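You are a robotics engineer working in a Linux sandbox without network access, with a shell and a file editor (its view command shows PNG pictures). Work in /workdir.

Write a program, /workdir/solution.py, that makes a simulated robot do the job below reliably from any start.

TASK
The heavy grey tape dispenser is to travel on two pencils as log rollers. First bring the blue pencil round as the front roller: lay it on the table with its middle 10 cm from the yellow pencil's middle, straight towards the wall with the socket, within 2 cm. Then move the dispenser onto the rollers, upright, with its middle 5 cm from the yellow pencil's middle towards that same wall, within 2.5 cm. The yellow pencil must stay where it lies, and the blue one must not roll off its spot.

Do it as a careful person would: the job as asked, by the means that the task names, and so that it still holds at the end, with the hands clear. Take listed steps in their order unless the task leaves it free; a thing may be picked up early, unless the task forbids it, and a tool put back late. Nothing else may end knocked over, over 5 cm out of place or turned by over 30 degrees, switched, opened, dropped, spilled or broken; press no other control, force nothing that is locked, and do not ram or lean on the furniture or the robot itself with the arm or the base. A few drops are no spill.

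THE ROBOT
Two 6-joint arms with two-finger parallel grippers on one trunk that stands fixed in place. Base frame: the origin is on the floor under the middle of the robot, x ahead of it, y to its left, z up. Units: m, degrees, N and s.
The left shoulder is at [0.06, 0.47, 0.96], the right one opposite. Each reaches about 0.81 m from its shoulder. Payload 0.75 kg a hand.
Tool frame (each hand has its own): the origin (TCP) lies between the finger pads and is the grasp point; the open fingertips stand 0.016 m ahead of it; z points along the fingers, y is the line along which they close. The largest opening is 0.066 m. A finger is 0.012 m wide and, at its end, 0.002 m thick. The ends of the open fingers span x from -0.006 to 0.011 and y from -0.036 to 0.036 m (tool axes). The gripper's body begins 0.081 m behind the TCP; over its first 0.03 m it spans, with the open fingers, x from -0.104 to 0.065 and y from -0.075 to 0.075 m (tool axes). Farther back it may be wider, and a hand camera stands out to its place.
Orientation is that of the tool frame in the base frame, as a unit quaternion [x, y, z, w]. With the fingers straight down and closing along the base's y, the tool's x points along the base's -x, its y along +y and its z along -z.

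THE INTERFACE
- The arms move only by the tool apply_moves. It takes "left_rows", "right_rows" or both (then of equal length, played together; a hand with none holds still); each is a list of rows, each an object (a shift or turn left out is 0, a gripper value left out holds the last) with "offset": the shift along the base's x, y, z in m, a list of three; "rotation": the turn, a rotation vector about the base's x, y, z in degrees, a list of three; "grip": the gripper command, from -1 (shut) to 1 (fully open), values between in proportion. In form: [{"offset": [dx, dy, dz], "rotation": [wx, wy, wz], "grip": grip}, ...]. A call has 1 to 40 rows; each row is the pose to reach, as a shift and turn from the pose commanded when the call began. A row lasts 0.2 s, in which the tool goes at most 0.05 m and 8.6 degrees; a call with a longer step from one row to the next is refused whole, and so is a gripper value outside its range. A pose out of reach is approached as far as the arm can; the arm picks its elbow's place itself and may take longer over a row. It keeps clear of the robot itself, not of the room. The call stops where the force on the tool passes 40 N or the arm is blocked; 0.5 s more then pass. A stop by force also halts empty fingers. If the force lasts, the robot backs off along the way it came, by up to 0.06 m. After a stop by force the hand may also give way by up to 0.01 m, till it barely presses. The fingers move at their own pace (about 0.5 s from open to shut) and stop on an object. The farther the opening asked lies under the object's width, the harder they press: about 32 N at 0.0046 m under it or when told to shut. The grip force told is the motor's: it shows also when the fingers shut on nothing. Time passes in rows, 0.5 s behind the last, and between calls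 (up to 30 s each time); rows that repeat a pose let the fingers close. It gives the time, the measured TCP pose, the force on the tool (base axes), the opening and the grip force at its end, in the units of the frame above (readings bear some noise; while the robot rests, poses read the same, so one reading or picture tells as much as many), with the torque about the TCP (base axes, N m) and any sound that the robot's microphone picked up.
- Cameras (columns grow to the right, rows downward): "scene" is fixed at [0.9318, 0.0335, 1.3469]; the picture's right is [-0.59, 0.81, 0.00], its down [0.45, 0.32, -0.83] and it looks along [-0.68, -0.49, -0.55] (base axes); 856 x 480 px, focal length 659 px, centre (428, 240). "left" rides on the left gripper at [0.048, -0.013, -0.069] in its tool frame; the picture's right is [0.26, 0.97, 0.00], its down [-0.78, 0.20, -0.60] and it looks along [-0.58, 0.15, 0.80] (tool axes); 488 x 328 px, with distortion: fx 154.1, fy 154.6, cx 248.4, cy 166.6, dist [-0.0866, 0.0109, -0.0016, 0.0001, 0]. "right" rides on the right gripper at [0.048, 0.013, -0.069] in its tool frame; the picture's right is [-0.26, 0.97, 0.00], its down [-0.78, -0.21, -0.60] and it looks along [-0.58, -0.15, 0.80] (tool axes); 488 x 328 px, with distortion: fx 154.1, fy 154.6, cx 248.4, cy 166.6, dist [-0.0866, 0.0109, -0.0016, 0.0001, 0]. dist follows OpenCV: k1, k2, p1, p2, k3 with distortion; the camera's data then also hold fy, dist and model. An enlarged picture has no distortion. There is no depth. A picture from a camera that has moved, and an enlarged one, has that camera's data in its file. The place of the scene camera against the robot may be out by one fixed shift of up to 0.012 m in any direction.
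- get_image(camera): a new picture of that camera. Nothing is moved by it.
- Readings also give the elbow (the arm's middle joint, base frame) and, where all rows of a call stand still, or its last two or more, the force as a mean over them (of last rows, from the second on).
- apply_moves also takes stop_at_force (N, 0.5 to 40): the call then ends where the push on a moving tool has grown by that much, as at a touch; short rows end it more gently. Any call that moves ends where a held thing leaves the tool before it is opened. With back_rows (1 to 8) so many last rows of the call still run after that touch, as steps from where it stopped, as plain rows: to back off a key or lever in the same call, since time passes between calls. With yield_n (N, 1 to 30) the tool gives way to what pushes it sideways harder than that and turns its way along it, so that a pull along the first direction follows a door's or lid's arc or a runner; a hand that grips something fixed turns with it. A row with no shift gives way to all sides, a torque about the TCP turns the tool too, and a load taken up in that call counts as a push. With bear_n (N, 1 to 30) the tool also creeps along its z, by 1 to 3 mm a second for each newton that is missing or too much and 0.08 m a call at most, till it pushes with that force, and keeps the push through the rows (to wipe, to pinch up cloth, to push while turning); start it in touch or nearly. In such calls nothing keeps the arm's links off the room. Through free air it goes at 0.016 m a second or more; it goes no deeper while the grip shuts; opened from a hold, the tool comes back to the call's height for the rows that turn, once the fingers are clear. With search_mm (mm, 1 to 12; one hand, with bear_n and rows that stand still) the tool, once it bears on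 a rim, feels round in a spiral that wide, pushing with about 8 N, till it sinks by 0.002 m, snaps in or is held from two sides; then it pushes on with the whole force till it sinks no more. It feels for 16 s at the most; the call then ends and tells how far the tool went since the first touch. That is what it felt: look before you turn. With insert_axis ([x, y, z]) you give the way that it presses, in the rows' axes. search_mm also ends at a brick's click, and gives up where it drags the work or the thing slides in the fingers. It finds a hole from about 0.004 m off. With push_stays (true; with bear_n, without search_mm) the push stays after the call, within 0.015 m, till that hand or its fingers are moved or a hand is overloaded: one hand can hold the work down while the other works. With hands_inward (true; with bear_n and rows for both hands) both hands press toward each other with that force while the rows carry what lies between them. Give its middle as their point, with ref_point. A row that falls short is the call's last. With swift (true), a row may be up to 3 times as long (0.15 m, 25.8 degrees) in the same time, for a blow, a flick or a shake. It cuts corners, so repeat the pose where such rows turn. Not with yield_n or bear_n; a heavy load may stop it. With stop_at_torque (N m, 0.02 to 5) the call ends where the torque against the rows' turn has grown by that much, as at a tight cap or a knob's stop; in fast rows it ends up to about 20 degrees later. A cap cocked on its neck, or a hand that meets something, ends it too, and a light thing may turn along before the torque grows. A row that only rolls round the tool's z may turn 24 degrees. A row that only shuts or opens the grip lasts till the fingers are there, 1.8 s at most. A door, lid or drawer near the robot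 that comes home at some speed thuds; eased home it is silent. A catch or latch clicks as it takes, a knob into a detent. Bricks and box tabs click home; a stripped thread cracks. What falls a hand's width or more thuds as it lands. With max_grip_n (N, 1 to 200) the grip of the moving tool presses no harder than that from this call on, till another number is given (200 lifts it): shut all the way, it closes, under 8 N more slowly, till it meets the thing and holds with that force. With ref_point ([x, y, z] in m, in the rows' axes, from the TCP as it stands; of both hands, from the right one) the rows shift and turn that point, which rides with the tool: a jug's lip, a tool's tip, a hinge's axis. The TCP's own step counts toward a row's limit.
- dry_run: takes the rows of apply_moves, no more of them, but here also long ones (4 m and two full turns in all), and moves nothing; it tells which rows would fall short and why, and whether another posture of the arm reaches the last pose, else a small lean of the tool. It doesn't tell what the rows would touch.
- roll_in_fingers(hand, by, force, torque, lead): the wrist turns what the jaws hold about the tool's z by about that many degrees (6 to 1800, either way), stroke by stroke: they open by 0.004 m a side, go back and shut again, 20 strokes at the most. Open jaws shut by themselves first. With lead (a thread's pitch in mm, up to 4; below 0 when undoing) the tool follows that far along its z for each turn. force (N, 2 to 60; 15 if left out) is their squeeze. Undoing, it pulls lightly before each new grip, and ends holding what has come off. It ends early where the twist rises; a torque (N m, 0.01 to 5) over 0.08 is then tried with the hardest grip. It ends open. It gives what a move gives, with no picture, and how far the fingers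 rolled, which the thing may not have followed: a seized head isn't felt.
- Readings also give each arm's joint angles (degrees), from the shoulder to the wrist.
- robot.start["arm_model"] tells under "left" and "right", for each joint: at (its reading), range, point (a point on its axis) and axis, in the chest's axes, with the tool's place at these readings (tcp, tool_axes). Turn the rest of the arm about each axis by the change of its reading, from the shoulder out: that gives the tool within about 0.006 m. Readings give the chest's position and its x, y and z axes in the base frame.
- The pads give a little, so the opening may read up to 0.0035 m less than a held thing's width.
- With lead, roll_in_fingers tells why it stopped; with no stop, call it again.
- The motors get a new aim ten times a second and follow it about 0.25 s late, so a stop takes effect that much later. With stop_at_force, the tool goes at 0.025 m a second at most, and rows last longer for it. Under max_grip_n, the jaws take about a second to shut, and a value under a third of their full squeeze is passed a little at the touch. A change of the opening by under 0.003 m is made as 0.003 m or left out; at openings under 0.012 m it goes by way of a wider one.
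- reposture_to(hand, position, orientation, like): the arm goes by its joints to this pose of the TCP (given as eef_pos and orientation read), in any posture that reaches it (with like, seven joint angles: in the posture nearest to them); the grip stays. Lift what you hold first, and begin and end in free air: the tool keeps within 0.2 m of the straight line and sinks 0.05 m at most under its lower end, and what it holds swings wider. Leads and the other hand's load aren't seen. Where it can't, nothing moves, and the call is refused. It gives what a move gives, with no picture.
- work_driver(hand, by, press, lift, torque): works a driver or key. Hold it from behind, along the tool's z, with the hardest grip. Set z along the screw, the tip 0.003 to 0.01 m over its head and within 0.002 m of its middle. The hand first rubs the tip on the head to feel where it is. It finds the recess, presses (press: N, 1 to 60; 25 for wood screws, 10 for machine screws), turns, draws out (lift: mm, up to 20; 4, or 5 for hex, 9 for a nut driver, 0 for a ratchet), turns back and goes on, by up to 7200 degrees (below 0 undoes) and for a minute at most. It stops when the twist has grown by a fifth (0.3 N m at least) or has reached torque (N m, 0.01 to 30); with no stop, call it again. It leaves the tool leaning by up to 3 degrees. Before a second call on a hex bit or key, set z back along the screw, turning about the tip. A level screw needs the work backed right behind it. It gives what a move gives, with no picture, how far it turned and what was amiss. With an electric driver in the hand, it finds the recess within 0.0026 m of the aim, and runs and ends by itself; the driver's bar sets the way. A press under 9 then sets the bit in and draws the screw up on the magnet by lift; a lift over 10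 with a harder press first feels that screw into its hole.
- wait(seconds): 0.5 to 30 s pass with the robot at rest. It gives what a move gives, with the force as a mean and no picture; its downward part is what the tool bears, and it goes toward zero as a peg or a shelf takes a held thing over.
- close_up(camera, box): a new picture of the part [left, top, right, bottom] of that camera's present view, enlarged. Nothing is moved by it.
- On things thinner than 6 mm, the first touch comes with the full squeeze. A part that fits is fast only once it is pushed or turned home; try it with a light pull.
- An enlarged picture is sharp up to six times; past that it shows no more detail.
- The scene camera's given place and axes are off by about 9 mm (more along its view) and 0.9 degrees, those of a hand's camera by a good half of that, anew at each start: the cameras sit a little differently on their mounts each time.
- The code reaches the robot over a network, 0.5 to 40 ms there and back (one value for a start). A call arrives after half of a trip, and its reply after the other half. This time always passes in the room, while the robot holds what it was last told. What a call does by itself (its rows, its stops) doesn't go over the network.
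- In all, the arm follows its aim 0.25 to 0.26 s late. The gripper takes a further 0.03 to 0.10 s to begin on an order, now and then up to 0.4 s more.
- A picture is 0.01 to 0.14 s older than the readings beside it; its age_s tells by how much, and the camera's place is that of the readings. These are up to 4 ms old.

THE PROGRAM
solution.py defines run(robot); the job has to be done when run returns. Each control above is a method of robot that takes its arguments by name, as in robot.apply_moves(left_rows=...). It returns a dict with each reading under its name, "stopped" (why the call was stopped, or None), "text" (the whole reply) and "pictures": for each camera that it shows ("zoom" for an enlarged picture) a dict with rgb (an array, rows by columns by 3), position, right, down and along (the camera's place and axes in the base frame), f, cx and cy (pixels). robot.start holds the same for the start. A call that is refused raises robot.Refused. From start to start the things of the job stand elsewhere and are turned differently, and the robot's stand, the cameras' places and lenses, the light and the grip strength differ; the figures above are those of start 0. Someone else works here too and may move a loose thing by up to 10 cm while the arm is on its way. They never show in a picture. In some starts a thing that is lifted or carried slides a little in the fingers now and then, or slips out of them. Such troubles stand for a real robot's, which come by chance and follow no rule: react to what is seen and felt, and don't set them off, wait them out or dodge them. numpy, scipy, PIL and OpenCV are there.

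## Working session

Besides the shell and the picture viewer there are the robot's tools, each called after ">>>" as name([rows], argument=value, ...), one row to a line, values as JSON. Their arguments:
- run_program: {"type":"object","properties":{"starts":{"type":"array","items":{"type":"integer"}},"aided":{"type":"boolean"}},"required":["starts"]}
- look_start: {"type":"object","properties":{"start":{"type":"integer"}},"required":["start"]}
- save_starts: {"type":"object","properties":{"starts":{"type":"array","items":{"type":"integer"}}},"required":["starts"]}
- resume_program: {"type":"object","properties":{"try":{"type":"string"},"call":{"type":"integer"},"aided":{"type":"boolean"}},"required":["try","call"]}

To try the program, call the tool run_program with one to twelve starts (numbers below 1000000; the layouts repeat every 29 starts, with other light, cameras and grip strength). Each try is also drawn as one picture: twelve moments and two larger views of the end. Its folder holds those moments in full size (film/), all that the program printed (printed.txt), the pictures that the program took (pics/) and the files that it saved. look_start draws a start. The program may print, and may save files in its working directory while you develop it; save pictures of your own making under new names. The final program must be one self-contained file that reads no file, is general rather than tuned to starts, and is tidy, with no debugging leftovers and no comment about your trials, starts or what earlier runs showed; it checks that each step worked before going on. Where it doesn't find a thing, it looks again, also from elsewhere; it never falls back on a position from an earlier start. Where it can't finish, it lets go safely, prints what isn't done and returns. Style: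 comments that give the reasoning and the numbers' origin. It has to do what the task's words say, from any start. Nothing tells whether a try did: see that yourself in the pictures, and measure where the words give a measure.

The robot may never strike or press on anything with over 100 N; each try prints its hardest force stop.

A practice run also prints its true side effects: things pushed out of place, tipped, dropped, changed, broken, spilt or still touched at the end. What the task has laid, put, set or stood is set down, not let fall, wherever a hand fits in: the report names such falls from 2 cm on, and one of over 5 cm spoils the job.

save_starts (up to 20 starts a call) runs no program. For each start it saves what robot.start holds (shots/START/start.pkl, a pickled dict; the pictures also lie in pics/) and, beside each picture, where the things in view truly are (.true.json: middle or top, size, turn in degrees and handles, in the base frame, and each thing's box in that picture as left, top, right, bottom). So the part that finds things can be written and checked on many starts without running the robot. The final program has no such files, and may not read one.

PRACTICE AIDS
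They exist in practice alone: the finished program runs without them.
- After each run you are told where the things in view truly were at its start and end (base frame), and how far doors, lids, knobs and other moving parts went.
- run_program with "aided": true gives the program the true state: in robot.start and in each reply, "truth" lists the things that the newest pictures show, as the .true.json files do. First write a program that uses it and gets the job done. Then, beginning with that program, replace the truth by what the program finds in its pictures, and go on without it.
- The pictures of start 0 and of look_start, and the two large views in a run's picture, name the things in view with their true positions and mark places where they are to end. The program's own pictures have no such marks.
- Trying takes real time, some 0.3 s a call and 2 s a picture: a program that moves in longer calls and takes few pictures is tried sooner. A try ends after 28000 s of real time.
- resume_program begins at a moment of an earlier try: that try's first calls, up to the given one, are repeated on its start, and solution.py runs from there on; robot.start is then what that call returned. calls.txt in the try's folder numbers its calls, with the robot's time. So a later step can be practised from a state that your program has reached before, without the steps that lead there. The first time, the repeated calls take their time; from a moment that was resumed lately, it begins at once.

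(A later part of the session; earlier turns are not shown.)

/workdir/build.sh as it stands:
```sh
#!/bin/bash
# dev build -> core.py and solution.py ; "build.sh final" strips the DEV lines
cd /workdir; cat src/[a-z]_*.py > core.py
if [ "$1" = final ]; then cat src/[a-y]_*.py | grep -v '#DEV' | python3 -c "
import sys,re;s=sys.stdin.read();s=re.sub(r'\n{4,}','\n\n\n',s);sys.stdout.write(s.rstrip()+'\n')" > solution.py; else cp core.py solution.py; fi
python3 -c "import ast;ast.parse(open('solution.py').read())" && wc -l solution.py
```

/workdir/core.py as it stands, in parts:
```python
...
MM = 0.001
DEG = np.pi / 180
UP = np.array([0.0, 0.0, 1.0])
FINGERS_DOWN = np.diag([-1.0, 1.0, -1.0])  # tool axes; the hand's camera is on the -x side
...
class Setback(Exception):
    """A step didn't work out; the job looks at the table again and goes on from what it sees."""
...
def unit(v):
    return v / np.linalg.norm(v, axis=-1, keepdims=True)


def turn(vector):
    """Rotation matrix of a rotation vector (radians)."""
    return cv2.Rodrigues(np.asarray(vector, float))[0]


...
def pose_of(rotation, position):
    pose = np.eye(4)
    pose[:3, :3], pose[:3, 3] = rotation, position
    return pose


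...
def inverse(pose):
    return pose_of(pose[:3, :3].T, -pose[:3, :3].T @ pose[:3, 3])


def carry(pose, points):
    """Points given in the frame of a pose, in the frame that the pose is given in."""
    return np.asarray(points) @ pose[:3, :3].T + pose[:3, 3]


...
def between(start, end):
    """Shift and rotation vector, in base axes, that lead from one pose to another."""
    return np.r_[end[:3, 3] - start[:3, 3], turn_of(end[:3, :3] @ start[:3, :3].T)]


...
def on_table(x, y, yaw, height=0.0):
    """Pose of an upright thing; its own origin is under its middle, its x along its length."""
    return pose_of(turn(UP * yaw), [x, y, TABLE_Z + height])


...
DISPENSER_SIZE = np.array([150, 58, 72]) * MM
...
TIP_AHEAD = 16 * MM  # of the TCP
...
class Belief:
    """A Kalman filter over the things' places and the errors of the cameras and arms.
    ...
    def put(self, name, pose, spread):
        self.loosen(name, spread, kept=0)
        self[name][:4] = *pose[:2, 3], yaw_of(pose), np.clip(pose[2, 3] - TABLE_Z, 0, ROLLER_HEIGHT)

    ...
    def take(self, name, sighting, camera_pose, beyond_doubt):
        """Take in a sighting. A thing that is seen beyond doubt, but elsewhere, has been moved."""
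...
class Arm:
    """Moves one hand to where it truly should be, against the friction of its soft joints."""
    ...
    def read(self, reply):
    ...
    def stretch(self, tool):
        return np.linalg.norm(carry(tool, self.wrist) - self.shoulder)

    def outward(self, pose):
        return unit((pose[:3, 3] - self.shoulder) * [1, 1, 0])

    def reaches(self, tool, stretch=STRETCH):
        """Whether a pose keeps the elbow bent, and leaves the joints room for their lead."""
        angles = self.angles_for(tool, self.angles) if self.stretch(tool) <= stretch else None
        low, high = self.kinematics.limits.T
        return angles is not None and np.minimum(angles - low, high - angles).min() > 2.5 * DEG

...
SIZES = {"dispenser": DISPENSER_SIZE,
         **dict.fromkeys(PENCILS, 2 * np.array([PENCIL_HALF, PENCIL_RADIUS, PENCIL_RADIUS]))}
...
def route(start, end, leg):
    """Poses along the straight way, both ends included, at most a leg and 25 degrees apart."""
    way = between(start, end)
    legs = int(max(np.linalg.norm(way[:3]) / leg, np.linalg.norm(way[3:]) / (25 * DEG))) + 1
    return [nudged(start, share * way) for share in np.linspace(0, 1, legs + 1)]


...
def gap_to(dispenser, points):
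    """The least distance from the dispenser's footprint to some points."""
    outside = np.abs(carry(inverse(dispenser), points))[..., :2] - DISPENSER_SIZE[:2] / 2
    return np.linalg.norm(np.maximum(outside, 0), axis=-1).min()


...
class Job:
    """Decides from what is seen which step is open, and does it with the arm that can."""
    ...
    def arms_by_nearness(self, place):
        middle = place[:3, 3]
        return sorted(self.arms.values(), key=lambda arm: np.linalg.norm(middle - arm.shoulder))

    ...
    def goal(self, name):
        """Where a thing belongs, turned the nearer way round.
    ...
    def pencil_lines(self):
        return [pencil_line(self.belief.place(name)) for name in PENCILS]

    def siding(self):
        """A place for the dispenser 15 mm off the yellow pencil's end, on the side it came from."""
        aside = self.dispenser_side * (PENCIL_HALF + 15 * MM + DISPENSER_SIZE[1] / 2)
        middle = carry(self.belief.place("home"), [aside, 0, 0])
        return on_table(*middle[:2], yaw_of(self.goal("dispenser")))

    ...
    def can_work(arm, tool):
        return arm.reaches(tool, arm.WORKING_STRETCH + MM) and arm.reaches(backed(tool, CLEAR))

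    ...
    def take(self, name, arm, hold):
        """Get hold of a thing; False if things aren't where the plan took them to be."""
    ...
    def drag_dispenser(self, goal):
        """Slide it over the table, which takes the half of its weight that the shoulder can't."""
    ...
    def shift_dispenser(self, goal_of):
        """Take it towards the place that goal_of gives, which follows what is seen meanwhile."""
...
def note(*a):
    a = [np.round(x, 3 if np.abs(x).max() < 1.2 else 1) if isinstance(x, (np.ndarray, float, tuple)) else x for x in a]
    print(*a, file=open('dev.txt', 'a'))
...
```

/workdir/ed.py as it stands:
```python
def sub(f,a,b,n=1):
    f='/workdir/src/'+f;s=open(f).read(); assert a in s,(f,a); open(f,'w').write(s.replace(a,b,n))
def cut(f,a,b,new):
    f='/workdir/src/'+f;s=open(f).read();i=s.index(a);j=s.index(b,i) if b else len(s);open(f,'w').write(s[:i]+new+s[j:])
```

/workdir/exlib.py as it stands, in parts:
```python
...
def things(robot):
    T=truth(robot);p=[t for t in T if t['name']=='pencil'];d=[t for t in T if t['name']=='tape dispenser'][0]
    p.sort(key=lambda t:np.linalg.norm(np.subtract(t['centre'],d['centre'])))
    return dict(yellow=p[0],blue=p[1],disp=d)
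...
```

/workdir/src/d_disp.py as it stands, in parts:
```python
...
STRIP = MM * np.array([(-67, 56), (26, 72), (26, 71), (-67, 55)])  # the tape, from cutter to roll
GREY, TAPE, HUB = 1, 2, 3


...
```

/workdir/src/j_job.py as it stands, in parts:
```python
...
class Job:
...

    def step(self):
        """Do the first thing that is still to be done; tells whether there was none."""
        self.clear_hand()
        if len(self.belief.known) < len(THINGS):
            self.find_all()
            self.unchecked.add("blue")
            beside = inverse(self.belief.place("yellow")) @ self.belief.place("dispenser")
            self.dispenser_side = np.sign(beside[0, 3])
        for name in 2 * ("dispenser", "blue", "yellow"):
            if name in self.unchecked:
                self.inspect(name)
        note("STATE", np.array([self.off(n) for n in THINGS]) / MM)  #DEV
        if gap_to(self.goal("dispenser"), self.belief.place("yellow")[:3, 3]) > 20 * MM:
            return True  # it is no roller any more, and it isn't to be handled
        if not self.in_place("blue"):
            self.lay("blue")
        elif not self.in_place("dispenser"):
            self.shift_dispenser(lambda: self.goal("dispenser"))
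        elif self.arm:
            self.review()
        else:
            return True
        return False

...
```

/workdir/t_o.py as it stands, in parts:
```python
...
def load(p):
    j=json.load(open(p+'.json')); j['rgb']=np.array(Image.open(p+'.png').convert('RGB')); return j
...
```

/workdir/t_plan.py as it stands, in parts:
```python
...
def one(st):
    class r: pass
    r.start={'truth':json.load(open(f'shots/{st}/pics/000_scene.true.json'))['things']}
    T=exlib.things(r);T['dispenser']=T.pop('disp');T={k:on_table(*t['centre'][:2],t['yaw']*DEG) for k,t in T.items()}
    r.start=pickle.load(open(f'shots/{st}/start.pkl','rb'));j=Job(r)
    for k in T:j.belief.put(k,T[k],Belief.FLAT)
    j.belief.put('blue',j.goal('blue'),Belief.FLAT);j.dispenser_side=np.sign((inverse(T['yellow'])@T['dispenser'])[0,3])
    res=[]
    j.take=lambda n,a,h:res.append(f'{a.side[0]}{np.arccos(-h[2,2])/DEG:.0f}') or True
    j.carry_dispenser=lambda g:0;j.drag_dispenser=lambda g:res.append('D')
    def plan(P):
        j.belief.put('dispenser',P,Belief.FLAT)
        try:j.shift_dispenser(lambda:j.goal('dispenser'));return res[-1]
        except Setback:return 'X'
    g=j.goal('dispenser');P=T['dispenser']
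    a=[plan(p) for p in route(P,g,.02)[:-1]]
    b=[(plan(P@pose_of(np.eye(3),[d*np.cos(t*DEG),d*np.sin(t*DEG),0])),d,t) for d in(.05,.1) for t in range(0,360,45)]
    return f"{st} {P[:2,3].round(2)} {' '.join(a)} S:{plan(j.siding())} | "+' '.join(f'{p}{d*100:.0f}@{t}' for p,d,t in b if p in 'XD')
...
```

>>> run_program(starts=[1015,1016,1019,1020,1023,1026,1029,1033,1035,1038,1040,1042])

```text
start 1015: the program ran to its end; ended at 82 s after 75 calls; force stops 0; side effects: none; picture: runs/023_start1015/film.png
truly, at the start (base frame, m): pencil middle [0.42, -0.776, 0.764], turned -135.0 degrees; table front strip top [0.392, -0.704, 0.76], turned -135.0 degrees; tape dispenser middle [0.689, -0.421, 0.796], turned -45.0 degrees; pencil middle [0.507, -0.575, 0.764], turned -135.0 degrees
truly, at the end (base frame, m): pencil middle [0.573, -0.642, 0.764], turned -135.0 degrees; table front strip top [0.392, -0.704, 0.76], turned -135.0 degrees; tape dispenser middle [0.754, -0.389, 0.796], turned -53.0 degrees; pencil middle [0.507, -0.575, 0.764], turned -135.0 degrees
Setback: the dispenser has been moved
Setback: the dispenser is out of reach
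Setback: the dispenser is out of reach
Setback: the dispenser is out of reach
Setback: the dispenser is out of reach
Setback: the dispenser is out of reach
Setback: the dispenser is out of reach
Setback: the dispenser is out of reach
Setback: the dispenser is out of reach
Setback: the dispenser is out of reach
Setback: the dispenser is out of reach
Not done: the dispenser isn't seen to be in its place

start 1016: the program ran to its end; ended at 211 s after 179 calls; force stops 0; side effects: none; picture: runs/023_start1016/film.png
truly, at the start (base frame, m): pencil middle [0.401, -0.181, 0.764], turned -90.0 degrees; table front strip top [0.325, -0.17, 0.76], turned -90.0 degrees; tape dispenser middle [0.343, 0.127, 0.796], turned 0.0 degrees; pencil middle [0.321, -0.034, 0.764], turned -90.0 degrees; water brush middle [0.514, -0.119, 0.772], turned 147.0 degrees; blank white card middle [0.517, -0.366, 0.765], its own corners [[0.475, -0.422, 0.765], [0.557, -0.423, 0.765], [0.559, -0.31, 0.765], [0.477, -0.309, 0.765]], 100% lying open; brush head middle [0.57, -0.078, 0.772], turned 151.0 degrees; pen cap middle [0.536, 0.046, 0.771], turned -105.0 degrees; pen cap middle [0.553, 0.054, 0.771], turned 72.0 degrees; blue card middle [0.535, 0.185, 0.76], its own corners [[0.476, 0.222, 0.76], [0.481, 0.14, 0.76], [0.594, 0.148, 0.76], [0.589, 0.23, 0.76]], 100% lying open; pen cap middle [0.546, 0.0, 0.771], turned -103.0 degrees; pen cap middle [0.56, 0.025, 0.771], turned -95.0 degrees; pen cap middle [0.556, 0.011, 0.771], turned 74.0 degrees; terry cloth middle [0.644, -0.268, 0.772], its own corners [[0.656, -0.173, 0.768], [0.629, -0.319, 0.768], [0.631, -0.402, 0.772], [0.604, -0.191, 0.781]], 52% lying open; flamingo card middle [0.619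, -0.098, 0.765], its own corners [[0.557, -0.065, 0.765], [0.568, -0.147, 0.765], [0.68, -0.131, 0.765], [0.669, -0.05, 0.765]], 100% lying open; glass craft mat middle [0.65, -0.171, 0.762], turned -90.0 degrees
truly, at the end (base frame, m): pencil middle [0.422, -0.032, 0.764], turned -91.0 degrees; table front strip top [0.325, -0.17, 0.76], turned -90.0 degrees; tape dispenser middle [0.373, -0.037, 0.803], turned 0.0 degrees; pencil middle [0.321, -0.034, 0.764], turned -90.0 degrees; tumbler middle [0.54, 0.47, 0.806], turned -90.0 degrees; sponge middle [0.53, -0.525, 0.776]; blank white card middle [0.517, -0.366, 0.765], its own corners [[0.475, -0.422, 0.765], [0.557, -0.423, 0.765], [0.559, -0.31, 0.765], [0.477, -0.309, 0.765]], 100% lying open; gift box lid middle [0.535, 0.33, 0.788], turned -94.0 degrees; gift box middle [0.535, 0.33, 0.776], turned -94.0 degrees
Done.

start 1019: the program ran to its end; ended at 228 s after 208 calls; force stops 0; side effects: none; picture: runs/023_start1019/film.png
truly, at the start (base frame, m): pencil middle [0.457, -0.106, 0.764], turned -90.0 degrees; table front strip top [0.375, -0.17, 0.76], turned -90.0 degrees; tape dispenser middle [0.42, 0.194, 0.796], turned 0.0 degrees; pencil middle [0.366, -0.03, 0.764], turned -90.0 degrees; water brush middle [0.564, -0.119, 0.772], turned 147.0 degrees; brush head middle [0.62, -0.078, 0.772], turned 151.0 degrees; blank white card middle [0.567, -0.366, 0.765], its own corners [[0.525, -0.422, 0.765], [0.607, -0.423, 0.765], [0.609, -0.31, 0.765], [0.527, -0.309, 0.765]], 100% lying open; pen cap middle [0.596, 0.0, 0.771], turned -103.0 degrees; pen cap middle [0.606, 0.011, 0.771], turned 74.0 degrees; flamingo card middle [0.669, -0.098, 0.765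], its own corners [[0.607, -0.065, 0.765], [0.618, -0.147, 0.765], [0.73, -0.131, 0.765], [0.719, -0.05, 0.765]], 100% lying open; pen cap middle [0.586, 0.046, 0.771], turned -105.0 degrees; pen cap middle [0.61, 0.025, 0.771], turned -95.0 degrees; melon brush pen middle [0.649, -0.014, 0.77], turned -103.0 degrees; pen cap middle [0.603, 0.054, 0.771], turned 72.0 degrees; glass craft mat middle [0.7, -0.171, 0.762], turned -90.0 degrees; terry cloth middle [0.694, -0.268, 0.772], its own corners [[0.706, -0.173, 0.768], [0.679, -0.319, 0.768], [0.681, -0.402, 0.772], [0.654, -0.191, 0.781]], 52% lying open
truly, at the end (base frame, m): pencil middle [0.465, -0.03, 0.764], turned -91.0 degrees; table front strip top [0.375, -0.17, 0.76], turned -90.0 degrees; tape dispenser middle [0.417, -0.033, 0.803], turned -1.0 degrees; pencil middle [0.367, -0.031, 0.764], turned -90.0 degrees; tumbler middle [0.59, 0.47, 0.806], turned -90.0 degrees; sponge middle [0.58, -0.525, 0.776]; blank white card middle [0.567, -0.366, 0.765], its own corners [[0.525, -0.422, 0.765], [0.607, -0.423, 0.765], [0.609, -0.31, 0.765], [0.527, -0.309, 0.765]], 100% lying open; gift box lid middle [0.585, 0.33, 0.788], turned -94.0 degrees; gift box middle [0.585, 0.33, 0.776], turned -94.0 degrees
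Done.

start 1020: the program ran to its end; ended at 159 s after 173 calls; force stops 0; side effects: none; picture: runs/023_start1020/film.png
truly, at the start (base frame, m): pencil middle [0.478, -0.151, 0.764], turned -90.0 degrees; table front strip top [0.375, -0.22, 0.76], turned -90.0 degrees; tape dispenser middle [0.349, 0.167, 0.796], turned 0.0 degrees; pencil middle [0.38, -0.051, 0.764], turned -90.0 degrees; water brush middle [0.564, -0.169, 0.772], turned 147.0 degrees; blue card middle [0.585, 0.135, 0.76], its own corners [[0.526, 0.172, 0.76], [0.531, 0.09, 0.76], [0.644, 0.098, 0.76], [0.639, 0.18, 0.76]], 100% lying open; pen cap middle [0.586, -0.004, 0.771], turned -105.0 degrees; pen cap middle [0.603, 0.004, 0.771], turned 72.0 degrees; pen cap middle [0.596, -0.05, 0.771], turned -103.0 degrees; brush head middle [0.62, -0.128, 0.772], turned 151.0 degrees; pen cap middle [0.61, -0.025, 0.771], turned -95.0 degrees; gift box lid middle [0.585, 0.28, 0.788], turned -94.0 degrees; pen cap middle [0.606, -0.039, 0.771], turned 74.0 degrees; gift box middle [0.585, 0.28, 0.776], turned -94.0 degrees; harbour brush pen middle [0.638, -0.02, 0.77], turned -105.0 degrees; lagoon brush pen middle [0.656, -0.013, 0.77], turned 72.0 degrees
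truly, at the end (base frame, m): pencil middle [0.488, -0.055, 0.764], turned -90.0 degrees; table front strip top [0.375, -0.22, 0.76], turned -90.0 degrees; tape dispenser middle [0.433, -0.05, 0.803], turned -1.0 degrees; pencil middle [0.381, -0.051, 0.764], turned -90.0 degrees; tumbler middle [0.59, 0.42, 0.806], turned -90.0 degrees; blank white card middle [0.567, -0.416, 0.765], its own corners [[0.525, -0.472, 0.765], [0.607, -0.473, 0.765], [0.609, -0.36, 0.765], [0.527, -0.359, 0.765]], 100% lying open; sponge middle [0.58, -0.575, 0.776]
Setback: the dispenser has been moved
Done.

start 1023: the program ran to its end; ended at 136 s after 145 calls; force stops 0; side effects: none; picture: runs/023_start1023/film.png
truly, at the start (base frame, m): pencil middle [0.393, -0.201, 0.764], turned -90.0 degrees; table front strip top [0.325, -0.17, 0.76], turned -90.0 degrees; tape dispenser middle [0.387, 0.115, 0.796], turned 0.0 degrees; pencil middle [0.295, -0.014, 0.764], turned -90.0 degrees; blue card middle [0.535, 0.185, 0.76], its own corners [[0.476, 0.222, 0.76], [0.481, 0.14, 0.76], [0.594, 0.148, 0.76], [0.589, 0.23, 0.76]], 100% lying open; pen cap middle [0.536, 0.046, 0.771], turned -105.0 degrees; water brush middle [0.514, -0.119, 0.772], turned 147.0 degrees; pen cap middle [0.553, 0.054, 0.771], turned 72.0 degrees; pen cap middle [0.56, 0.025, 0.771], turned -95.0 degrees; pen cap middle [0.556, 0.011, 0.771], turned 74.0 degrees; gift box lid middle [0.535, 0.33, 0.788], turned -94.0 degrees; gift box middle [0.535, 0.33, 0.776], turned -94.0 degrees; brush head middle [0.57, -0.078, 0.772], turned 151.0 degrees; harbour brush pen middle [0.588, 0.03, 0.77], turned -105.0 degrees; lagoon brush pen middle [0.606, 0.037, 0.77],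 turned 72.0 degrees; melon brush pen middle [0.599, -0.014, 0.77], turned -103.0 degrees
truly, at the end (base frame, m): pencil middle [0.394, -0.014, 0.764], turned -90.0 degrees; table front strip top [0.325, -0.17, 0.76], turned -90.0 degrees; tape dispenser middle [0.348, -0.014, 0.803], turned 0.0 degrees; pencil middle [0.295, -0.014, 0.764], turned -90.0 degrees; sponge middle [0.53, -0.525, 0.776]; blank white card middle [0.517, -0.366, 0.765], its own corners [[0.475, -0.422, 0.765], [0.557, -0.423, 0.765], [0.559, -0.31, 0.765], [0.477, -0.309, 0.765]], 100% lying open; gift box lid middle [0.535, 0.33, 0.788], turned -94.0 degrees; gift box middle [0.535, 0.33, 0.776], turned -94.0 degrees
Done.

start 1026: the program ran to its end; ended at 130 s after 138 calls; force stops 0; side effects: none; picture: runs/023_start1026/film.png
truly, at the start (base frame, m): pencil middle [0.406, -0.164, 0.764], turned -90.0 degrees; table front strip top [0.325, -0.17, 0.76], turned -90.0 degrees; tape dispenser middle [0.378, 0.112, 0.796], turned 0.0 degrees; pencil middle [0.317, -0.027, 0.764], turned -90.0 degrees; water brush middle [0.514, -0.119, 0.772], turned 147.0 degrees; brush head middle [0.57, -0.078, 0.772], turned 151.0 degrees; blue card middle [0.535, 0.185, 0.76], its own corners [[0.476, 0.222, 0.76], [0.481, 0.14, 0.76], [0.594, 0.148, 0.76], [0.589, 0.23, 0.76]], 100% lying open; pen cap middle [0.536, 0.046, 0.771], turned -105.0 degrees; gift box lid middle [0.535, 0.33, 0.788], turned -94.0 degrees; flamingo card middle [0.619, -0.098, 0.765], its own corners [[0.557, -0.065, 0.765], [0.568, -0.147, 0.765], [0.68, -0.131, 0.765], [0.669, -0.05, 0.765]], 100% lying open; gift box middle [0.535, 0.33, 0.776], turned -94.0 degrees;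 melon brush pen middle [0.599, -0.014, 0.77], turned -103.0 degrees; blank white card middle [0.517, -0.366, 0.765], its own corners [[0.475, -0.422, 0.765], [0.557, -0.423, 0.765], [0.559, -0.31, 0.765], [0.477, -0.309, 0.765]], 100% lying open; harbour brush pen middle [0.588, 0.03, 0.77], turned -105.0 degrees; rosehip brush pen middle [0.609, -0.003, 0.77], turned 74.0 degrees; foxglove brush pen middle [0.613, 0.01, 0.77], turned -95.0 degrees
truly, at the end (base frame, m): pencil middle [0.419, -0.027, 0.764], turned -91.0 degrees; table front strip top [0.325, -0.17, 0.76], turned -90.0 degrees; tape dispenser middle [0.37, -0.027, 0.803], turned -1.0 degrees; pencil middle [0.318, -0.028, 0.764], turned -90.0 degrees; sponge middle [0.53, -0.525, 0.776]; blank white card middle [0.517, -0.366, 0.765], its own corners [[0.475, -0.422, 0.765], [0.557, -0.423, 0.765], [0.559, -0.31, 0.765], [0.477, -0.309, 0.765]], 100% lying open; gift box lid middle [0.535, 0.33, 0.788], turned -94.0 degrees; gift box middle [0.535, 0.33, 0.776], turned -94.0 degrees
Done.

start 1029: the program ran to its end; ended at 145 s after 151 calls; force stops 0; side effects: none; picture: runs/023_start1029/film.png
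truly, at the start (base frame, m): pencil middle [0.402, -0.218, 0.764], turned -90.0 degrees; table front strip top [0.325, -0.17, 0.76], turned -90.0 degrees; tape dispenser middle [0.369, 0.176, 0.796], turned 0.0 degrees; pencil middle [0.311, -0.003, 0.764], turned -90.0 degrees; pen cap middle [0.536, 0.046, 0.771], turned -105.0 degrees; blue card middle [0.535, 0.185, 0.76], its own corners [[0.476, 0.222, 0.76], [0.481, 0.14, 0.76], [0.594, 0.148, 0.76], [0.589, 0.23, 0.76]], 100% lying open; pen cap middle [0.553, 0.054, 0.771], turned 72.0 degrees; water brush middle [0.514, -0.119, 0.772], turned 147.0 degrees; pen cap middle [0.546, 0.0, 0.771], turned -103.0 degrees; pen cap middle [0.56, 0.025, 0.771], turned -95.0 degrees; pen cap middle [0.556, 0.011, 0.771], turned 74.0 degrees; gift box lid middle [0.535, 0.33, 0.788], turned -94.0 degrees; gift box middle [0.535, 0.33, 0.776], turned -94.0 degrees; harbour brush pen middle [0.588, 0.03, 0.77], turned -105.0 degrees; brush head middle [0.57, -0.078, 0.772], turned 151.0 degrees; lagoon brush pen middle [0.606, 0.038, 0.77], turned 72.0 degrees
truly, at the end (base frame, m): pencil middle [0.413, 0.002, 0.764], turned -90.0 degrees; table front strip top [0.325, -0.17, 0.76], turned -90.0 degrees; tape dispenser middle [0.36, -0.005, 0.803], turned 0.0 degrees; pencil middle [0.311, -0.003, 0.764], turned -90.0 degrees; sponge middle [0.53, -0.525, 0.776]; gift box lid middle [0.535, 0.33, 0.788], turned -94.0 degrees; blank white card middle [0.517, -0.366, 0.765], its own corners [[0.475, -0.422, 0.765], [0.557, -0.423, 0.765], [0.559, -0.31, 0.765], [0.477, -0.309, 0.765]], 100% lying open; gift box middle [0.535, 0.33, 0.776], turned -94.0 degrees
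Done.

start 1033: the program ran to its end; ended at 177 s after 197 calls; force stops 0; side effects: none; picture: runs/023_start1033/film.png
truly, at the start (base frame, m): pencil middle [0.446, -0.159, 0.764], turned -90.0 degrees; table front strip top [0.375, -0.22, 0.76], turned -90.0 degrees; tape dispenser middle [0.396, 0.137, 0.796], turned 0.0 degrees; pencil middle [0.375, -0.053, 0.764], turned -90.0 degrees; water brush middle [0.564, -0.169, 0.772], turned 147.0 degrees; brush head middle [0.62, -0.128, 0.772], turned 151.0 degrees; pen cap middle [0.596, -0.05, 0.771], turned -103.0 degrees; pen cap middle [0.603, 0.004, 0.771], turned 72.0 degrees; flamingo card middle [0.669, -0.148, 0.765], its own corners [[0.607, -0.115, 0.765], [0.618, -0.197, 0.765], [0.73, -0.181, 0.765], [0.719, -0.1, 0.765]], 100% lying open; melon brush pen middle [0.649, -0.064, 0.77], turned -103.0 degrees; harbour brush pen middle [0.638, -0.02, 0.77], turned -105.0 degrees; blank white card middle [0.567, -0.416, 0.765], its own corners [[0.525, -0.472, 0.765], [0.607, -0.473, 0.765], [0.609, -0.36, 0.765], [0.527, -0.359, 0.765]], 100% lying open; rosehip brush pen middle [0.659, -0.053, 0.77], turned 74.0 degrees; blue card middle [0.585, 0.135, 0.76], its own corners [[0.526, 0.172, 0.76], [0.531, 0.09, 0.76], [0.644, 0.098, 0.76], [0.639, 0.18, 0.76]], 100% lying open; foxglove brush pen middle [0.663, -0.04, 0.77], turned -95.0 degrees; lagoon brush pen middle [0.656, -0.013, 0.77], turned 72.0 degrees
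truly, at the end (base frame, m): pencil middle [0.475, -0.052, 0.764], turned -91.0 degrees; table front strip top [0.375, -0.22, 0.76], turned -90.0 degrees; tape dispenser middle [0.431, -0.052, 0.803], turned -2.0 degrees; pencil middle [0.377, -0.054, 0.764], turned -90.0 degrees; tumbler middle [0.59, 0.42, 0.806], turned -90.0 degrees; blank white card middle [0.567, -0.416, 0.765], its own corners [[0.525, -0.472, 0.765], [0.607, -0.473, 0.765], [0.609, -0.36, 0.765], [0.527, -0.359, 0.765]], 100% lying open; sponge middle [0.58, -0.575, 0.776]; gift box lid middle [0.585, 0.28, 0.788], turned -94.0 degrees
Setback: the dispenser has been moved
Done.

start 1035: the program ran to its end; ended at 222 s after 191 calls; force stops 0; side effects: none; picture: runs/023_start1035/film.png
truly, at the start (base frame, m): pencil middle [0.405, -0.2, 0.764], turned -90.0 degrees; table front strip top [0.325, -0.22, 0.76], turned -90.0 degrees; tape dispenser middle [0.375, 0.129, 0.796], turned 0.0 degrees; pencil middle [0.312, -0.074, 0.764], turned -90.0 degrees; water brush middle [0.514, -0.169, 0.772], turned 147.0 degrees; blank white card middle [0.517, -0.416, 0.765], its own corners [[0.475, -0.472, 0.765], [0.557, -0.473, 0.765], [0.559, -0.36, 0.765], [0.477, -0.359, 0.765]], 100% lying open; brush head middle [0.57, -0.128, 0.772], turned 151.0 degrees; terry cloth middle [0.644, -0.318, 0.772], its own corners [[0.656, -0.223, 0.768], [0.629, -0.369, 0.768], [0.631, -0.452, 0.772], [0.604, -0.241, 0.781]], 52% lying open; glass craft mat middle [0.65, -0.221, 0.762], turned -90.0 degrees; flamingo card middle [0.619, -0.148, 0.765], its own corners [[0.557, -0.115, 0.765], [0.568, -0.197, 0.765], [0.68, -0.181, 0.765], [0.669, -0.1, 0.765]],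 100% lying open; pen cap middle [0.546, -0.05, 0.771], turned -103.0 degrees; pen cap middle [0.556, -0.039, 0.771], turned 74.0 degrees; melon brush pen middle [0.599, -0.064, 0.77], turned -103.0 degrees; pen cap middle [0.56, -0.025, 0.771], turned -95.0 degrees; pen cap middle [0.536, -0.004, 0.771], turned -105.0 degrees; rosehip brush pen middle [0.609, -0.053, 0.77], turned 74.0 degrees
truly, at the end (base frame, m): pencil middle [0.411, -0.072, 0.764], turned -91.0 degrees; table front strip top [0.325, -0.22, 0.76], turned -90.0 degrees; tape dispenser middle [0.364, -0.075, 0.803], turned -1.0 degrees; pencil middle [0.313, -0.075, 0.764], turned -90.0 degrees; tumbler middle [0.54, 0.42, 0.806], turned -90.0 degrees; blank white card middle [0.517, -0.416, 0.765], its own corners [[0.475, -0.472, 0.765], [0.557, -0.473, 0.765], [0.559, -0.36, 0.765], [0.477, -0.359, 0.765]], 100% lying open; sponge middle [0.53, -0.575, 0.776]; gift box lid middle [0.535, 0.28, 0.788], turned -94.0 degrees; gift box middle [0.535, 0.28, 0.776], turned -94.0 degrees; measuring jug middle [0.67, 0.53, 0.832], turned 10.0 degrees
Done.

start 1038: the program ran to its end; ended at 150 s after 170 calls; force stops 0; side effects: none; picture: runs/023_start1038/film.png
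truly, at the start (base frame, m): pencil middle [0.455, -0.186, 0.764], turned -90.0 degrees; table front strip top [0.375, -0.22, 0.76], turned -90.0 degrees; tape dispenser middle [0.324, 0.118, 0.796], turned 0.0 degrees; pencil middle [0.373, -0.073, 0.764], turned -90.0 degrees; water brush middle [0.564, -0.169, 0.772], turned 147.0 degrees; brush head middle [0.62, -0.128, 0.772], turned 151.0 degrees; blank white card middle [0.567, -0.416, 0.765], its own corners [[0.525, -0.472, 0.765], [0.607, -0.473, 0.765], [0.609, -0.36, 0.765], [0.527, -0.359, 0.765]], 100% lying open; pen cap middle [0.596, -0.05, 0.771], turned -103.0 degrees; blue card middle [0.585, 0.135, 0.76], its own corners [[0.526, 0.172, 0.76], [0.531, 0.09, 0.76], [0.644, 0.098, 0.76], [0.639, 0.18, 0.76]], 100% lying open; pen cap middle [0.586, -0.004, 0.771], turned -105.0 degrees; pen cap middle [0.606, -0.039, 0.771], turned 74.0 degrees; flamingo card middle [0.669, -0.148, 0.765], its own corners [[0.607, -0.115, 0.765], [0.618, -0.196, 0.765], [0.73, -0.181, 0.765], [0.719, -0.1, 0.765]], 100% lying open; pen cap middle [0.603, 0.004, 0.771], turned 72.0 degrees; pen cap middle [0.61, -0.025, 0.771], turned -95.0 degrees; terry cloth middle [0.694, -0.318, 0.772], its own corners [[0.706, -0.223, 0.768], [0.679, -0.369, 0.768], [0.681, -0.452, 0.772], [0.654, -0.241, 0.781]], 52% lying open; glass craft mat middle [0.7, -0.221, 0.762], turned -90.0 degrees
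truly, at the end (base frame, m): pencil middle [0.473, -0.072, 0.764], turned -91.0 degrees; table front strip top [0.375, -0.22, 0.76], turned -90.0 degrees; tape dispenser middle [0.426, -0.071, 0.803], turned -5.0 degrees; pencil middle [0.373, -0.073, 0.764], turned -91.0 degrees; tumbler middle [0.59, 0.42, 0.806], turned -90.0 degrees; blank white card middle [0.567, -0.416, 0.765], its own corners [[0.525, -0.472, 0.765], [0.607, -0.473, 0.765], [0.609, -0.36, 0.765], [0.527, -0.359, 0.765]], 100% lying open; sponge middle [0.58, -0.575, 0.776]; gift box lid middle [0.585, 0.28, 0.788], turned -94.0 degrees
Done.

start 1040: the program ran to its end; ended at 230 s after 205 calls; force stops 0; side effects: none; picture: runs/023_start1040/film.png
truly, at the start (base frame, m): pencil middle [0.421, -0.225, 0.764], turned -90.0 degrees; table front strip top [0.325, -0.22, 0.76], turned -90.0 degrees; tape dispenser middle [0.327, 0.14, 0.796], turned 0.0 degrees; pencil middle [0.326, -0.075, 0.764], turned -90.0 degrees; water brush middle [0.514, -0.169, 0.772], turned 147.0 degrees; brush head middle [0.57, -0.128, 0.772], turned 151.0 degrees; pen cap middle [0.546, -0.05, 0.771], turned -103.0 degrees; pen cap middle [0.536, -0.004, 0.771], turned -105.0 degrees; blue card middle [0.535, 0.135, 0.76], its own corners [[0.476, 0.172, 0.76], [0.481, 0.09, 0.76], [0.594, 0.098, 0.76], [0.589, 0.18, 0.76]], 100% lying open; pen cap middle [0.553, 0.004, 0.771], turned 72.0 degrees; pen cap middle [0.556, -0.039, 0.771], turned 74.0 degrees; pen cap middle [0.56, -0.025, 0.771], turned -95.0 degrees; flamingo card middle [0.619, -0.148, 0.765], its own corners [[0.557, -0.115, 0.765], [0.568, -0.197, 0.765], [0.68, -0.181, 0.765], [0.669, -0.1, 0.765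]], 100% lying open; blank white card middle [0.517, -0.416, 0.765], its own corners [[0.475, -0.472, 0.765], [0.557, -0.473, 0.765], [0.559, -0.36, 0.765], [0.477, -0.359, 0.765]], 100% lying open; melon brush pen middle [0.599, -0.064, 0.77], turned -103.0 degrees; gift box lid middle [0.535, 0.28, 0.788], turned -94.0 degrees
truly, at the end (base frame, m): pencil middle [0.428, -0.076, 0.764], turned -90.0 degrees; table front strip top [0.325, -0.22, 0.76], turned -90.0 degrees; tape dispenser middle [0.381, -0.074, 0.803], turned -3.0 degrees; pencil middle [0.328, -0.076, 0.764], turned -90.0 degrees; tumbler middle [0.54, 0.42, 0.806], turned -90.0 degrees; blank white card middle [0.517, -0.416, 0.765], its own corners [[0.475, -0.472, 0.765], [0.557, -0.473, 0.765], [0.559, -0.36, 0.765], [0.477, -0.359, 0.765]], 100% lying open; sponge middle [0.53, -0.575, 0.776]; gift box lid middle [0.535, 0.28, 0.788], turned -94.0 degrees; gift box middle [0.535, 0.28, 0.776], turned -94.0 degrees; measuring jug middle [0.67, 0.53, 0.832], turned 10.0 degrees
Done.

start 1042: the program ran to its end; ended at 156 s after 173 calls; force stops 0; side effects: none; picture: runs/023_start1042/film.png
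truly, at the start (base frame, m): pencil middle [0.447, -0.183, 0.764], turned -90.0 degrees; table front strip top [0.375, -0.22, 0.76], turned -90.0 degrees; tape dispenser middle [0.351, 0.159, 0.796], turned 0.0 degrees; pencil middle [0.356, -0.087, 0.764], turned -90.0 degrees; water brush middle [0.564, -0.169, 0.772], turned 147.0 degrees; brush head middle [0.62, -0.128, 0.772], turned 151.0 degrees; blue card middle [0.585, 0.135, 0.76], its own corners [[0.526, 0.172, 0.76], [0.531, 0.09, 0.76], [0.644, 0.098, 0.76], [0.639, 0.18, 0.76]], 100% lying open; blank white card middle [0.567, -0.416, 0.765], its own corners [[0.525, -0.472, 0.765], [0.607, -0.473, 0.765], [0.609, -0.36, 0.765], [0.527, -0.359, 0.765]], 100% lying open; pen cap middle [0.596, -0.05, 0.771], turned -103.0 degrees; gift box lid middle [0.585, 0.28, 0.788], turned -94.0 degrees; gift box middle [0.585, 0.28, 0.776], turned -94.0 degrees; flamingo card middle [0.669, -0.148, 0.765], its own corners [[0.607, -0.115, 0.765], [0.618, -0.197, 0.765], [0.73, -0.181, 0.765], [0.719, -0.1, 0.765]], 100% lying open; melon brush pen middle [0.649, -0.064, 0.77], turned -103.0 degrees; glass craft mat middle [0.7, -0.221, 0.762], turned -90.0 degrees; terry cloth middle [0.694, -0.318, 0.772], its own corners [[0.706, -0.223, 0.768], [0.679, -0.369, 0.768], [0.681, -0.452, 0.772], [0.654, -0.241, 0.781]], 52% lying open; harbour brush pen middle [0.638, -0.02, 0.77], turned -105.0 degrees
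truly, at the end (base frame, m): pencil middle [0.455, -0.085, 0.764], turned -90.0 degrees; table front strip top [0.375, -0.22, 0.76], turned -90.0 degrees; tape dispenser middle [0.412, -0.087, 0.803], turned -7.0 degrees; pencil middle [0.357, -0.088, 0.764], turned -90.0 degrees; tumbler middle [0.59, 0.42, 0.806], turned -90.0 degrees; blank white card middle [0.567, -0.416, 0.765], its own corners [[0.525, -0.472, 0.765], [0.607, -0.473, 0.765], [0.609, -0.36, 0.765], [0.527, -0.359, 0.765]], 100% lying open; sponge middle [0.58, -0.575, 0.776]; gift box lid middle [0.585, 0.28, 0.788], turned -94.0 degrees
Done.
```

```bash
cd /workdir && ./build.sh >/dev/null && cp final_v1.py solution.py && cat > t_mv.py <<'E'
import glob,pickle,numpy as np,re
for f in sorted(glob.glob('runs/0*/dev.txt')):
    L=open(f).read().split('\n');last=None;held=False
    for l in L:
        if 'TRUE' in l or l.startswith('touch'): last=None
        m=re.match(r'see #\d+ dispenser \w+ \S+ \w+ \[(.*?)\].*err \[(.*)\]',l)
        if m:
            p=np.array([float(x) for x in m[1].split()])[:3]-np.array([float(x) for x in m[2].split(',')])
            if last is not None and np.linalg.norm((p-last)[:2])>15: print(f.split('/')[1],(p-last).round().astype(int),int(np.linalg.norm((p-last)[:2])),end=' | ')
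            last=p
E
python3 t_mv.py; echo; python3 - <<'E'
from core import *
import pickle
class r: start=pickle.load(open('shots/174/start.pkl','rb'))
a=Arm(r,'right',Belief());print(a.shoulder,a.wrist,a.kinematics.points,a.kinematics.limits/DEG)
E
for s in 1016 1019 1035 1040; do echo $s; awk '{print $2,$3,$4}' runs/023_start$s/calls.txt | head -3; python3 - <<E
import re
print(''.join('Z' if 'close_up' in l and 'scene' in l else 'z' if 'close_up' in l else 'i' if 'get_image' in l else 'L' if 'left' in l else 'R' if 'right' in l else '.' for l in open('runs/023_start$s/calls.txt')))
E
done; head -5 runs/023_start1016/calls.txt | cut -c1-200
```

```text
011_start27 [19 48  2] 51 | 014_start23 [ 5 62  5] 62 | 015_start24 [ 12 -50   3] 51 | 016_start10 [-2 29 -2] 29 | 016_start10 [-4 42 -1] 42 | 016_start11 [-29  38  -3] 47 | 016_start11 [-28  36  -2] 45 | 016_start13 [-58  78  -3] 97 | 016_start16 [-30  92   1] 96 | 018_start18 [-40 -41   0] 57 | 018_start5 [19 76  2] 78 | 019_start201 [  1 -92  -6] 92 | 019_start205 [-19  67  10] 69 | 019_start207 [-18  53  -5] 55 | 019_start207 [-12  36   1] 37 | 019_start209 [-33  45   0] 55 | 019_start212 [58 30  1] 65 | 019_start212 [24 13  1] 27 | 022_start201 [ 16 -69  -3] 70 | 022_start221 [-19  88  -2] 90 | 022_start228 [14 88 -2] 89 | 022_start232 [ 75 -24   1] 78 | 022_start237 [13 24  3] 27 | 022_start237 [17 29  2] 33 | 
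[ 0.06 -0.47  0.96] [-0.   0.  -0.2] [[ 0.06  -0.47   0.912]
 [ 0.06  -0.47   0.96 ]
 [ 0.105 -0.464  1.262]
 [ 0.302 -0.436  1.237]
 [ 0.4   -0.422  1.225]
 [ 0.399 -0.422  1.12 ]] [[-175.  175.]
 [-104.   70.]
 [   2.  178.]
 [-175.  175.]
 [-105.  126.]
 [-175.  175.]]
1016
3.8 s apply_moves
6.8 s apply_moves
6.8 s get_image
..izzzzzzzzzzzzzzzz.zzz..zzz..zz..zz.z..izzz.izzz.iz.izzz........................izzzz..izzz.iz.z.z......i..i.i.i.i.i.i.i.i.i.i.i.i.i.i.i.i.i.i.i.i.i.i.i.i.i.i..............zzz.zz
1019
3.4 s apply_moves
6.7 s apply_moves
6.8 s get_image
..izzzzzzzzzzzzzzzzzzzzzzz.zzz..zzz..zz..zz.z..izzz.izzz.izzz.iz.iz.........................izzzz..izzz.iz.iz.z......i..i.i.i.i.i.i.i.i.i.i.i.i.i.i.i.i.i.i.i.i.i.i.i.i.i.i.i.i.i.i.i.i.i.i.i.............zzz.zz
1035
3.6 s apply_moves
6.6 s apply_moves
6.6 s get_image
..izzzzzzzzzzzz.zz..zz..zz..zz.z..izzz.izzz.izzz.iz.iz..........................izzzz..izzz.iz.iz.z.......i..i.i.i.i.i.i.i.i.i.i.i.i.i.i.i.i.i.i.i.i.i.i.i.i.i.i.i.i.i.i.i...............zzz.zz
1040
4.2 s apply_moves
7.4 s apply_moves
7.4 s get_image
..izzzzzzzzzzzzzzzzzzzzzzz.zz..zz..zz..zz.z..izzzzz.izzz.izzz.iz.iz.........................izzzz..izzz.iz.z.z......i..i.i.i.i.i.i.i.i.i.i.i.i.i.i.i.i.i.i.i.i.i.i.i.i.i.i.i.i.i.i.i.i.i.i.............zzz.zz
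1 3.8 s apply_moves
2 6.8 s apply_moves
3 6.8 s get_image
4 7.3 s close_up
5 7.8 s close_up
```

```bash
cd /workdir && cat > apply.py <<'E'
from ed import *
for blk in open('/tmp/edits.txt').read().split('@@')[1:]:
    f,rest=blk.split('\n',1);a,b=rest.split('\n==\n');sub(f,a+'\n',b)
E
cp -r src src_v1; cat > /tmp/edits.txt <<'E'
@@j_job.py
def aloft(place, name="dispenser"):
==
def hold_on_post(lean, side):
    """A pinch across the post that bears the cutter, at its corner on one side (+1 or -1).

    The fingertips reach 10 mm down the post, and stay 7 mm beside the strip of tape.
    """
    rotation = turn(UP * -side * np.pi / 2) @ turn([0, -lean, 0]) @ FINGERS_DOWN
    return pose_of(rotation, np.array([-64, 17 * side, 47]) * MM - rotation @ TIP_ENDS)


def aloft(place, name="dispenser"):
@@j_job.py
    # The fingertips' ends, 11 mm wide about tool x = 2.5 mm, stand on the table by a corner.
    ends = rotation @ [2.5 * MM, 0, TIP_AHEAD]
    return pose_of(rotation, UP * 5.5 * MM * abs(np.sin(lean)) - ends)
==
    # The fingertips' ends, which are 11 mm wide, stand on the table by a corner.
    return pose_of(rotation, UP * 5.5 * MM * abs(np.sin(lean)) - rotation @ TIP_ENDS)
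@@j_job.py
CLEAR = 85 * MM  # drawn back so far from a hold, the fingertips are above the roll of tape
==
CLEAR = 85 * MM  # drawn back so far from a hold, the fingertips are above the roll of tape
TIP_ENDS = np.array([2.5 * MM, 0, TIP_AHEAD])  # the middle of the fingertips' ends, in tool axes
@@j_job.py
    def holding(self):
        # The opening reads up to 3.5 mm under a held thing's width.
        return -5 * MM < self.arm.opening - SIZES[self.held[0]][1] < 3 * MM
==
    def holding(self):
        name, hold = self.held
        if abs(hold[0, 1]) > 0.5:  # across the post, which widens from 14 to 30 mm on its way down
            return 10 * MM < self.arm.opening < 33 * MM
        # The opening reads up to 3.5 mm under a held thing's width.
        return -5 * MM < self.arm.opening - SIZES[name][1] < 3 * MM
@@j_job.py
                        self.drag_dispenser(self.siding())
                    return
        raise Setback("the dispenser is out of reach")
==
                        self.drag_dispenser(self.siding())
                    return
        self.swing_dispenser()

    def swing_dispenser(self):
        """Pull its cutter's end round towards the arm: a hand on its flanks leans only lengthwise."""
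        place = self.belief.place("dispenser")
        arm = self.arms_by_nearness(place)[0]
        ahead, aside = arm.outward(place) @ place[:3, :2]
        rotation = turn(UP * np.clip(np.arctan2(aside, ahead), -40 * DEG, 40 * DEG))
        pivot = [DISPENSER_SIZE[0] / 5, 0, 0]  # friction turns a bar about there if pulled at its end
        swing = pose_of(rotation, pivot - rotation @ pivot)
        if abs(aside) > 0.2 and gap_to(place @ swing, self.pencil_lines()) > 10 * MM:
            for lean in np.arange(24, 49, 4) * DEG:
                hold = hold_on_post(lean, -np.sign(aside))
                if self.can_work(arm, place @ hold):
                    note("swing", arm.stretch(place @ hold), arm.stretch(place @ swing @ hold))  #DEV
                    if self.take("dispenser", arm, hold):
                        self.drag_dispenser(self.belief.place("dispenser") @ swing)
                    return
        raise Setback("the dispenser is out of reach")
E
python3 apply.py && ./build.sh && cp final_v1.py solution.py && cat > t_far.py <<'E'
import sys,pickle,json,exlib,multiprocessing as mp
import core
from core import *
N=[]
core.note=lambda *a:N.append(a)
st=int(sys.argv[1])
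class r: pass
r.start={'truth':json.load(open(f'shots/{st}/pics/000_scene.true.json'))['things']}
T=exlib.things(r);T['dispenser']=T.pop('disp');T={k:on_table(*t['centre'][:2],t['yaw']*DEG) for k,t in T.items()}
r.start=pickle.load(open(f'shots/{st}/start.pkl','rb'));j=Job(r)
for k in T:j.belief.put(k,T[k],Belief.FLAT)
j.belief.put('blue',j.goal('blue'),Belief.FLAT);j.dispenser_side=np.sign((inverse(T['yellow'])@T['dispenser'])[0,3])
def one(a):
    d,t,yw=a;res=[]
    j.take=lambda n,a,h:res.append(f'{"P" if abs(h[0,1])>.5 else a.side[0]}{np.arccos(-h[2,2])/DEG:.0f}'+(f'({N[-1][2]*1e3:.0f})' if abs(h[0,1])>.5 else '')) or setattr(j,'h',(a,h)) or True
    j.carry_dispenser=lambda g:res.append('ok')
    def drag(g):
        res.append('%.0f'%(1e3*max(j.h[0].stretch(p@j.h[1]) for p in route(j.belief.place('dispenser'),g,.01))));j.belief.put('dispenser',g,Belief.FLAT)
    j.drag_dispenser=drag
    j.belief.put('dispenser',T['dispenser']@pose_of(turn(UP*yw*DEG),[d*np.cos(t*DEG),d*np.sin(t*DEG),0]),Belief.FLAT)
    for _ in range(5):
        try:j.shift_dispenser(lambda:j.goal('dispenser'))
        except Setback:res.append('X');break
        if res[-1]=='ok':break
    return ' '.join(res)
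with mp.Pool(2) as p:
    for d in (.05,.075,.1):
        for t in (-30,0,30,60,90,120):
            print(d,t,' | '.join(p.map(one,[(d,t,y) for y in (-10,0,10)])))
E
OMP_NUM_THREADS=1 python3 t_far.py 174
```

```text
1511 solution.py
0.05 -30 r40 574 r28 ok | r28 575 r28 ok | r28 563 r28 ok
0.05 0 P24(572) 572 r28 556 r28 ok | r40 578 r28 ok | r32 577 r28 ok
0.05 30 P24(582) 582 r28 570 r28 ok | P24(603) 603 r28 569 r28 ok | r40 576 r28 ok
0.05 60 P24(580) 580 r28 573 r28 ok | P24(600) 600 r28 571 r28 ok | r44 575 r28 ok
0.05 90 P24(566) 566 r28 563 r28 ok | P24(586) 586 r28 560 r28 ok | r40 575 r28 ok
0.05 120 P24(544) 544 r28 543 r28 ok | r40 578 r28 ok | r32 572 r28 ok
0.075 -30 r40 577 r28 ok | r32 571 r28 ok | r28 567 r28 ok
0.075 0 P24(593) 593 r28 573 r28 ok | P24(614) 614 r28 573 r28 ok | r40 574 r28 ok
0.075 30 P28(605) 605 r36 570 r28 ok | P28(628) 628 r36 568 r28 ok | P32(650) 650 r36 570 r28 ok
0.075 60 P28(601) 601 r36 574 r28 ok | P28(623) 623 r36 570 r28 ok | P32(650) 650 r36 572 r28 ok
0.075 90 P24(584) 584 r32 572 r28 ok | P24(602) 602 r32 568 r28 ok | P24(624) 624 r32 568 r28 ok
0.075 120 P24(551) 551 r28 555 r28 ok | P24(569) 569 r28 551 r28 ok | r36 579 r28 ok
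0.1 -30 r44 575 r28 ok | r32 575 r28 ok | r28 573 r28 ok
0.1 0 P28(612) 612 r32 578 r28 ok | P28(636) 636 r32 579 r28 ok | P36(651) 651 r36 569 r28 ok
0.1 30 P36(626) 626 r44 572 r28 ok | P40(656) 656 r44 569 r28 ok | P48(684) 684 r44 572 r28 ok
0.1 60 P36(619) 619 r44 579 r28 ok | P40(646) 646 r44 573 r28 ok | P48(683) 683 r44 574 r28 ok
0.1 90 P32(594) 594 r40 572 r28 ok | P32(617) 617 r36 576 r28 ok | P32(644) 644 r36 576 r28 ok
0.1 120 P24(559) 559 r28 567 r28 ok | P24(576) 576 r28 563 r28 ok | P24(597) 597 r28 562 r28 ok
```

```bash
cd /workdir && python3 - <<'E'
from ed import *
cut('j_job.py','        self.swing_dispenser()','    def step(','''        self.tow_dispenser()

    def tow_dispenser(self):
        """Pull it nearer by its post where it stands broadside: a hand on its flanks can't lean so."""
        def towed():  # by 8 cm; friction makes a bar trail about a point a third from its far end
            place = self.belief.place("dispenser")
            post, trailing = carry(place, [(POST_X, 0, 0), (DISPENSER_SIZE[0] / 6, 0, 0)])
            post += 0.08 * unit(between(place, self.siding())[:3])
            along = unit(trailing - post)
            return on_table(*(post - POST_X * along)[:2], np.arctan2(along[1], along[0]))

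        place = self.belief.place("dispenser")
        arm = self.arms_by_nearness(place)[0]
        if gap_to(towed(), self.pencil_lines()) > 10 * MM:
            for lean in np.arange(24, 53, 4) * DEG:
                hold = hold_on_post(lean, side=-np.sign(arm.outward(place) @ place[:3, 1]))
                if self.can_work(arm, place @ hold) and arm.reaches(towed() @ hold):
                    note("swing", arm.stretch(place @ hold), arm.stretch(towed() @ hold))  #DEV
                    if self.take("dispenser", arm, hold):
                        self.drag_dispenser(towed())
                    return
        raise Setback("the dispenser is out of reach")

''')
sub('j_job.py','np.array([-64, 17 * side, 47]) * MM - rotation @ TIP_ENDS','[POST_X, side * 17 * MM, 47 * MM] - rotation @ TIP_ENDS')
sub('d_disp.py','GREY, TAPE, HUB = 1, 2, 3\n','POST_X = -64 * MM  # the post that bears the cutter; it is 57 mm high\nGREY, TAPE, HUB = 1, 2, 3\n')
E
./build.sh && OMP_NUM_THREADS=1 python3 t_far.py 174; python3 mock.py 174 move:dispenser:0.065:0.032 | tail
```

```text
1515 solution.py
0.05 -30 r40 574 r28 ok | r28 575 r28 ok | r28 563 r28 ok
0.05 0 P24(512) 546 r28 520 r28 ok | r40 578 r28 ok | r32 577 r28 ok
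0.05 30 P24(533) 559 r28 536 r28 ok | P24(535) 562 r28 525 r28 ok | r40 576 r28 ok
0.05 60 P24(544) 561 r28 542 r28 ok | P24(546) 563 r28 531 r28 ok | r44 575 r28 ok
0.05 90 P24(546) 551 r28 537 r28 ok | P24(547) 552 r28 526 r28 ok | r40 575 r28 ok
0.05 120 P24(539) 539 r28 523 r28 ok | r40 578 r28 ok | r32 572 r28 ok
0.075 -30 r40 577 r28 ok | r32 571 r28 ok | r28 567 r28 ok
0.075 0 P24(522) 563 r28 536 r28 ok | P24(524) 567 r28 525 r28 ok | r40 574 r28 ok
0.075 30 P28(547) 571 r28 559 r28 ok | P28(549) 576 r28 548 r28 ok | P32(553) 577 r28 538 r28 ok
0.075 60 P28(562) 574 r28 566 r28 ok | P28(564) 576 r28 555 r28 ok | P32(568) 576 r28 546 r28 ok
0.075 90 P24(565) 571 r28 558 r28 ok | P24(566) 571 r28 547 r28 ok | P24(569) 575 r28 538 r28 ok
0.075 120 P24(552) 552 r28 537 r28 ok | P24(554) 554 r28 527 r28 ok | r36 579 r28 ok
0.1 -30 r44 575 r28 ok | r32 575 r28 ok | r28 573 r28 ok
0.1 0 P28(530) 570 r28 554 r28 ok | P28(532) 577 r28 543 r28 ok | P36(532) 575 r28 534 r28 ok
0.1 30 P36(557) 573 r32 571 r28 ok | P40(561) 573 r28 571 r28 ok | P48(568) 579 r28 561 r28 ok
0.1 60 P36(576) 576 r36 568 r28 ok | P40(580) 580 r32 568 r28 ok | P48(588) 588 r28 570 r28 ok
0.1 90 P32(577) 577 r32 568 r28 ok | P32(581) 581 r28 569 r28 ok | P32(587) 587 r28 559 r28 ok
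0.1 120 P24(565) 565 r28 552 r28 ok | P24(566) 566 r28 541 r28 ok | P24(569) 569 r28 531 r28 ok
Setback: the dispenser is not in the fingers
Setback: the dispenser is not in the fingers
Setback: the dispenser is not in the fingers
Setback: the dispenser is not in the fingers
Setback: the dispenser is not in the fingers
Setback: the dispenser is not in the fingers
Setback: the dispenser is not in the fingers
Not done: the yellow pencil isn't seen to be in its place; the blue pencil isn't seen to be in its place; the dispenser isn't seen to be in its place
calls 402 t 347.5 off [2.6, 3.4, 301.3]
MOCK end ['174', 'move:dispenser:0.065:0.032'] [0.0, 2.8, 306.3]
```

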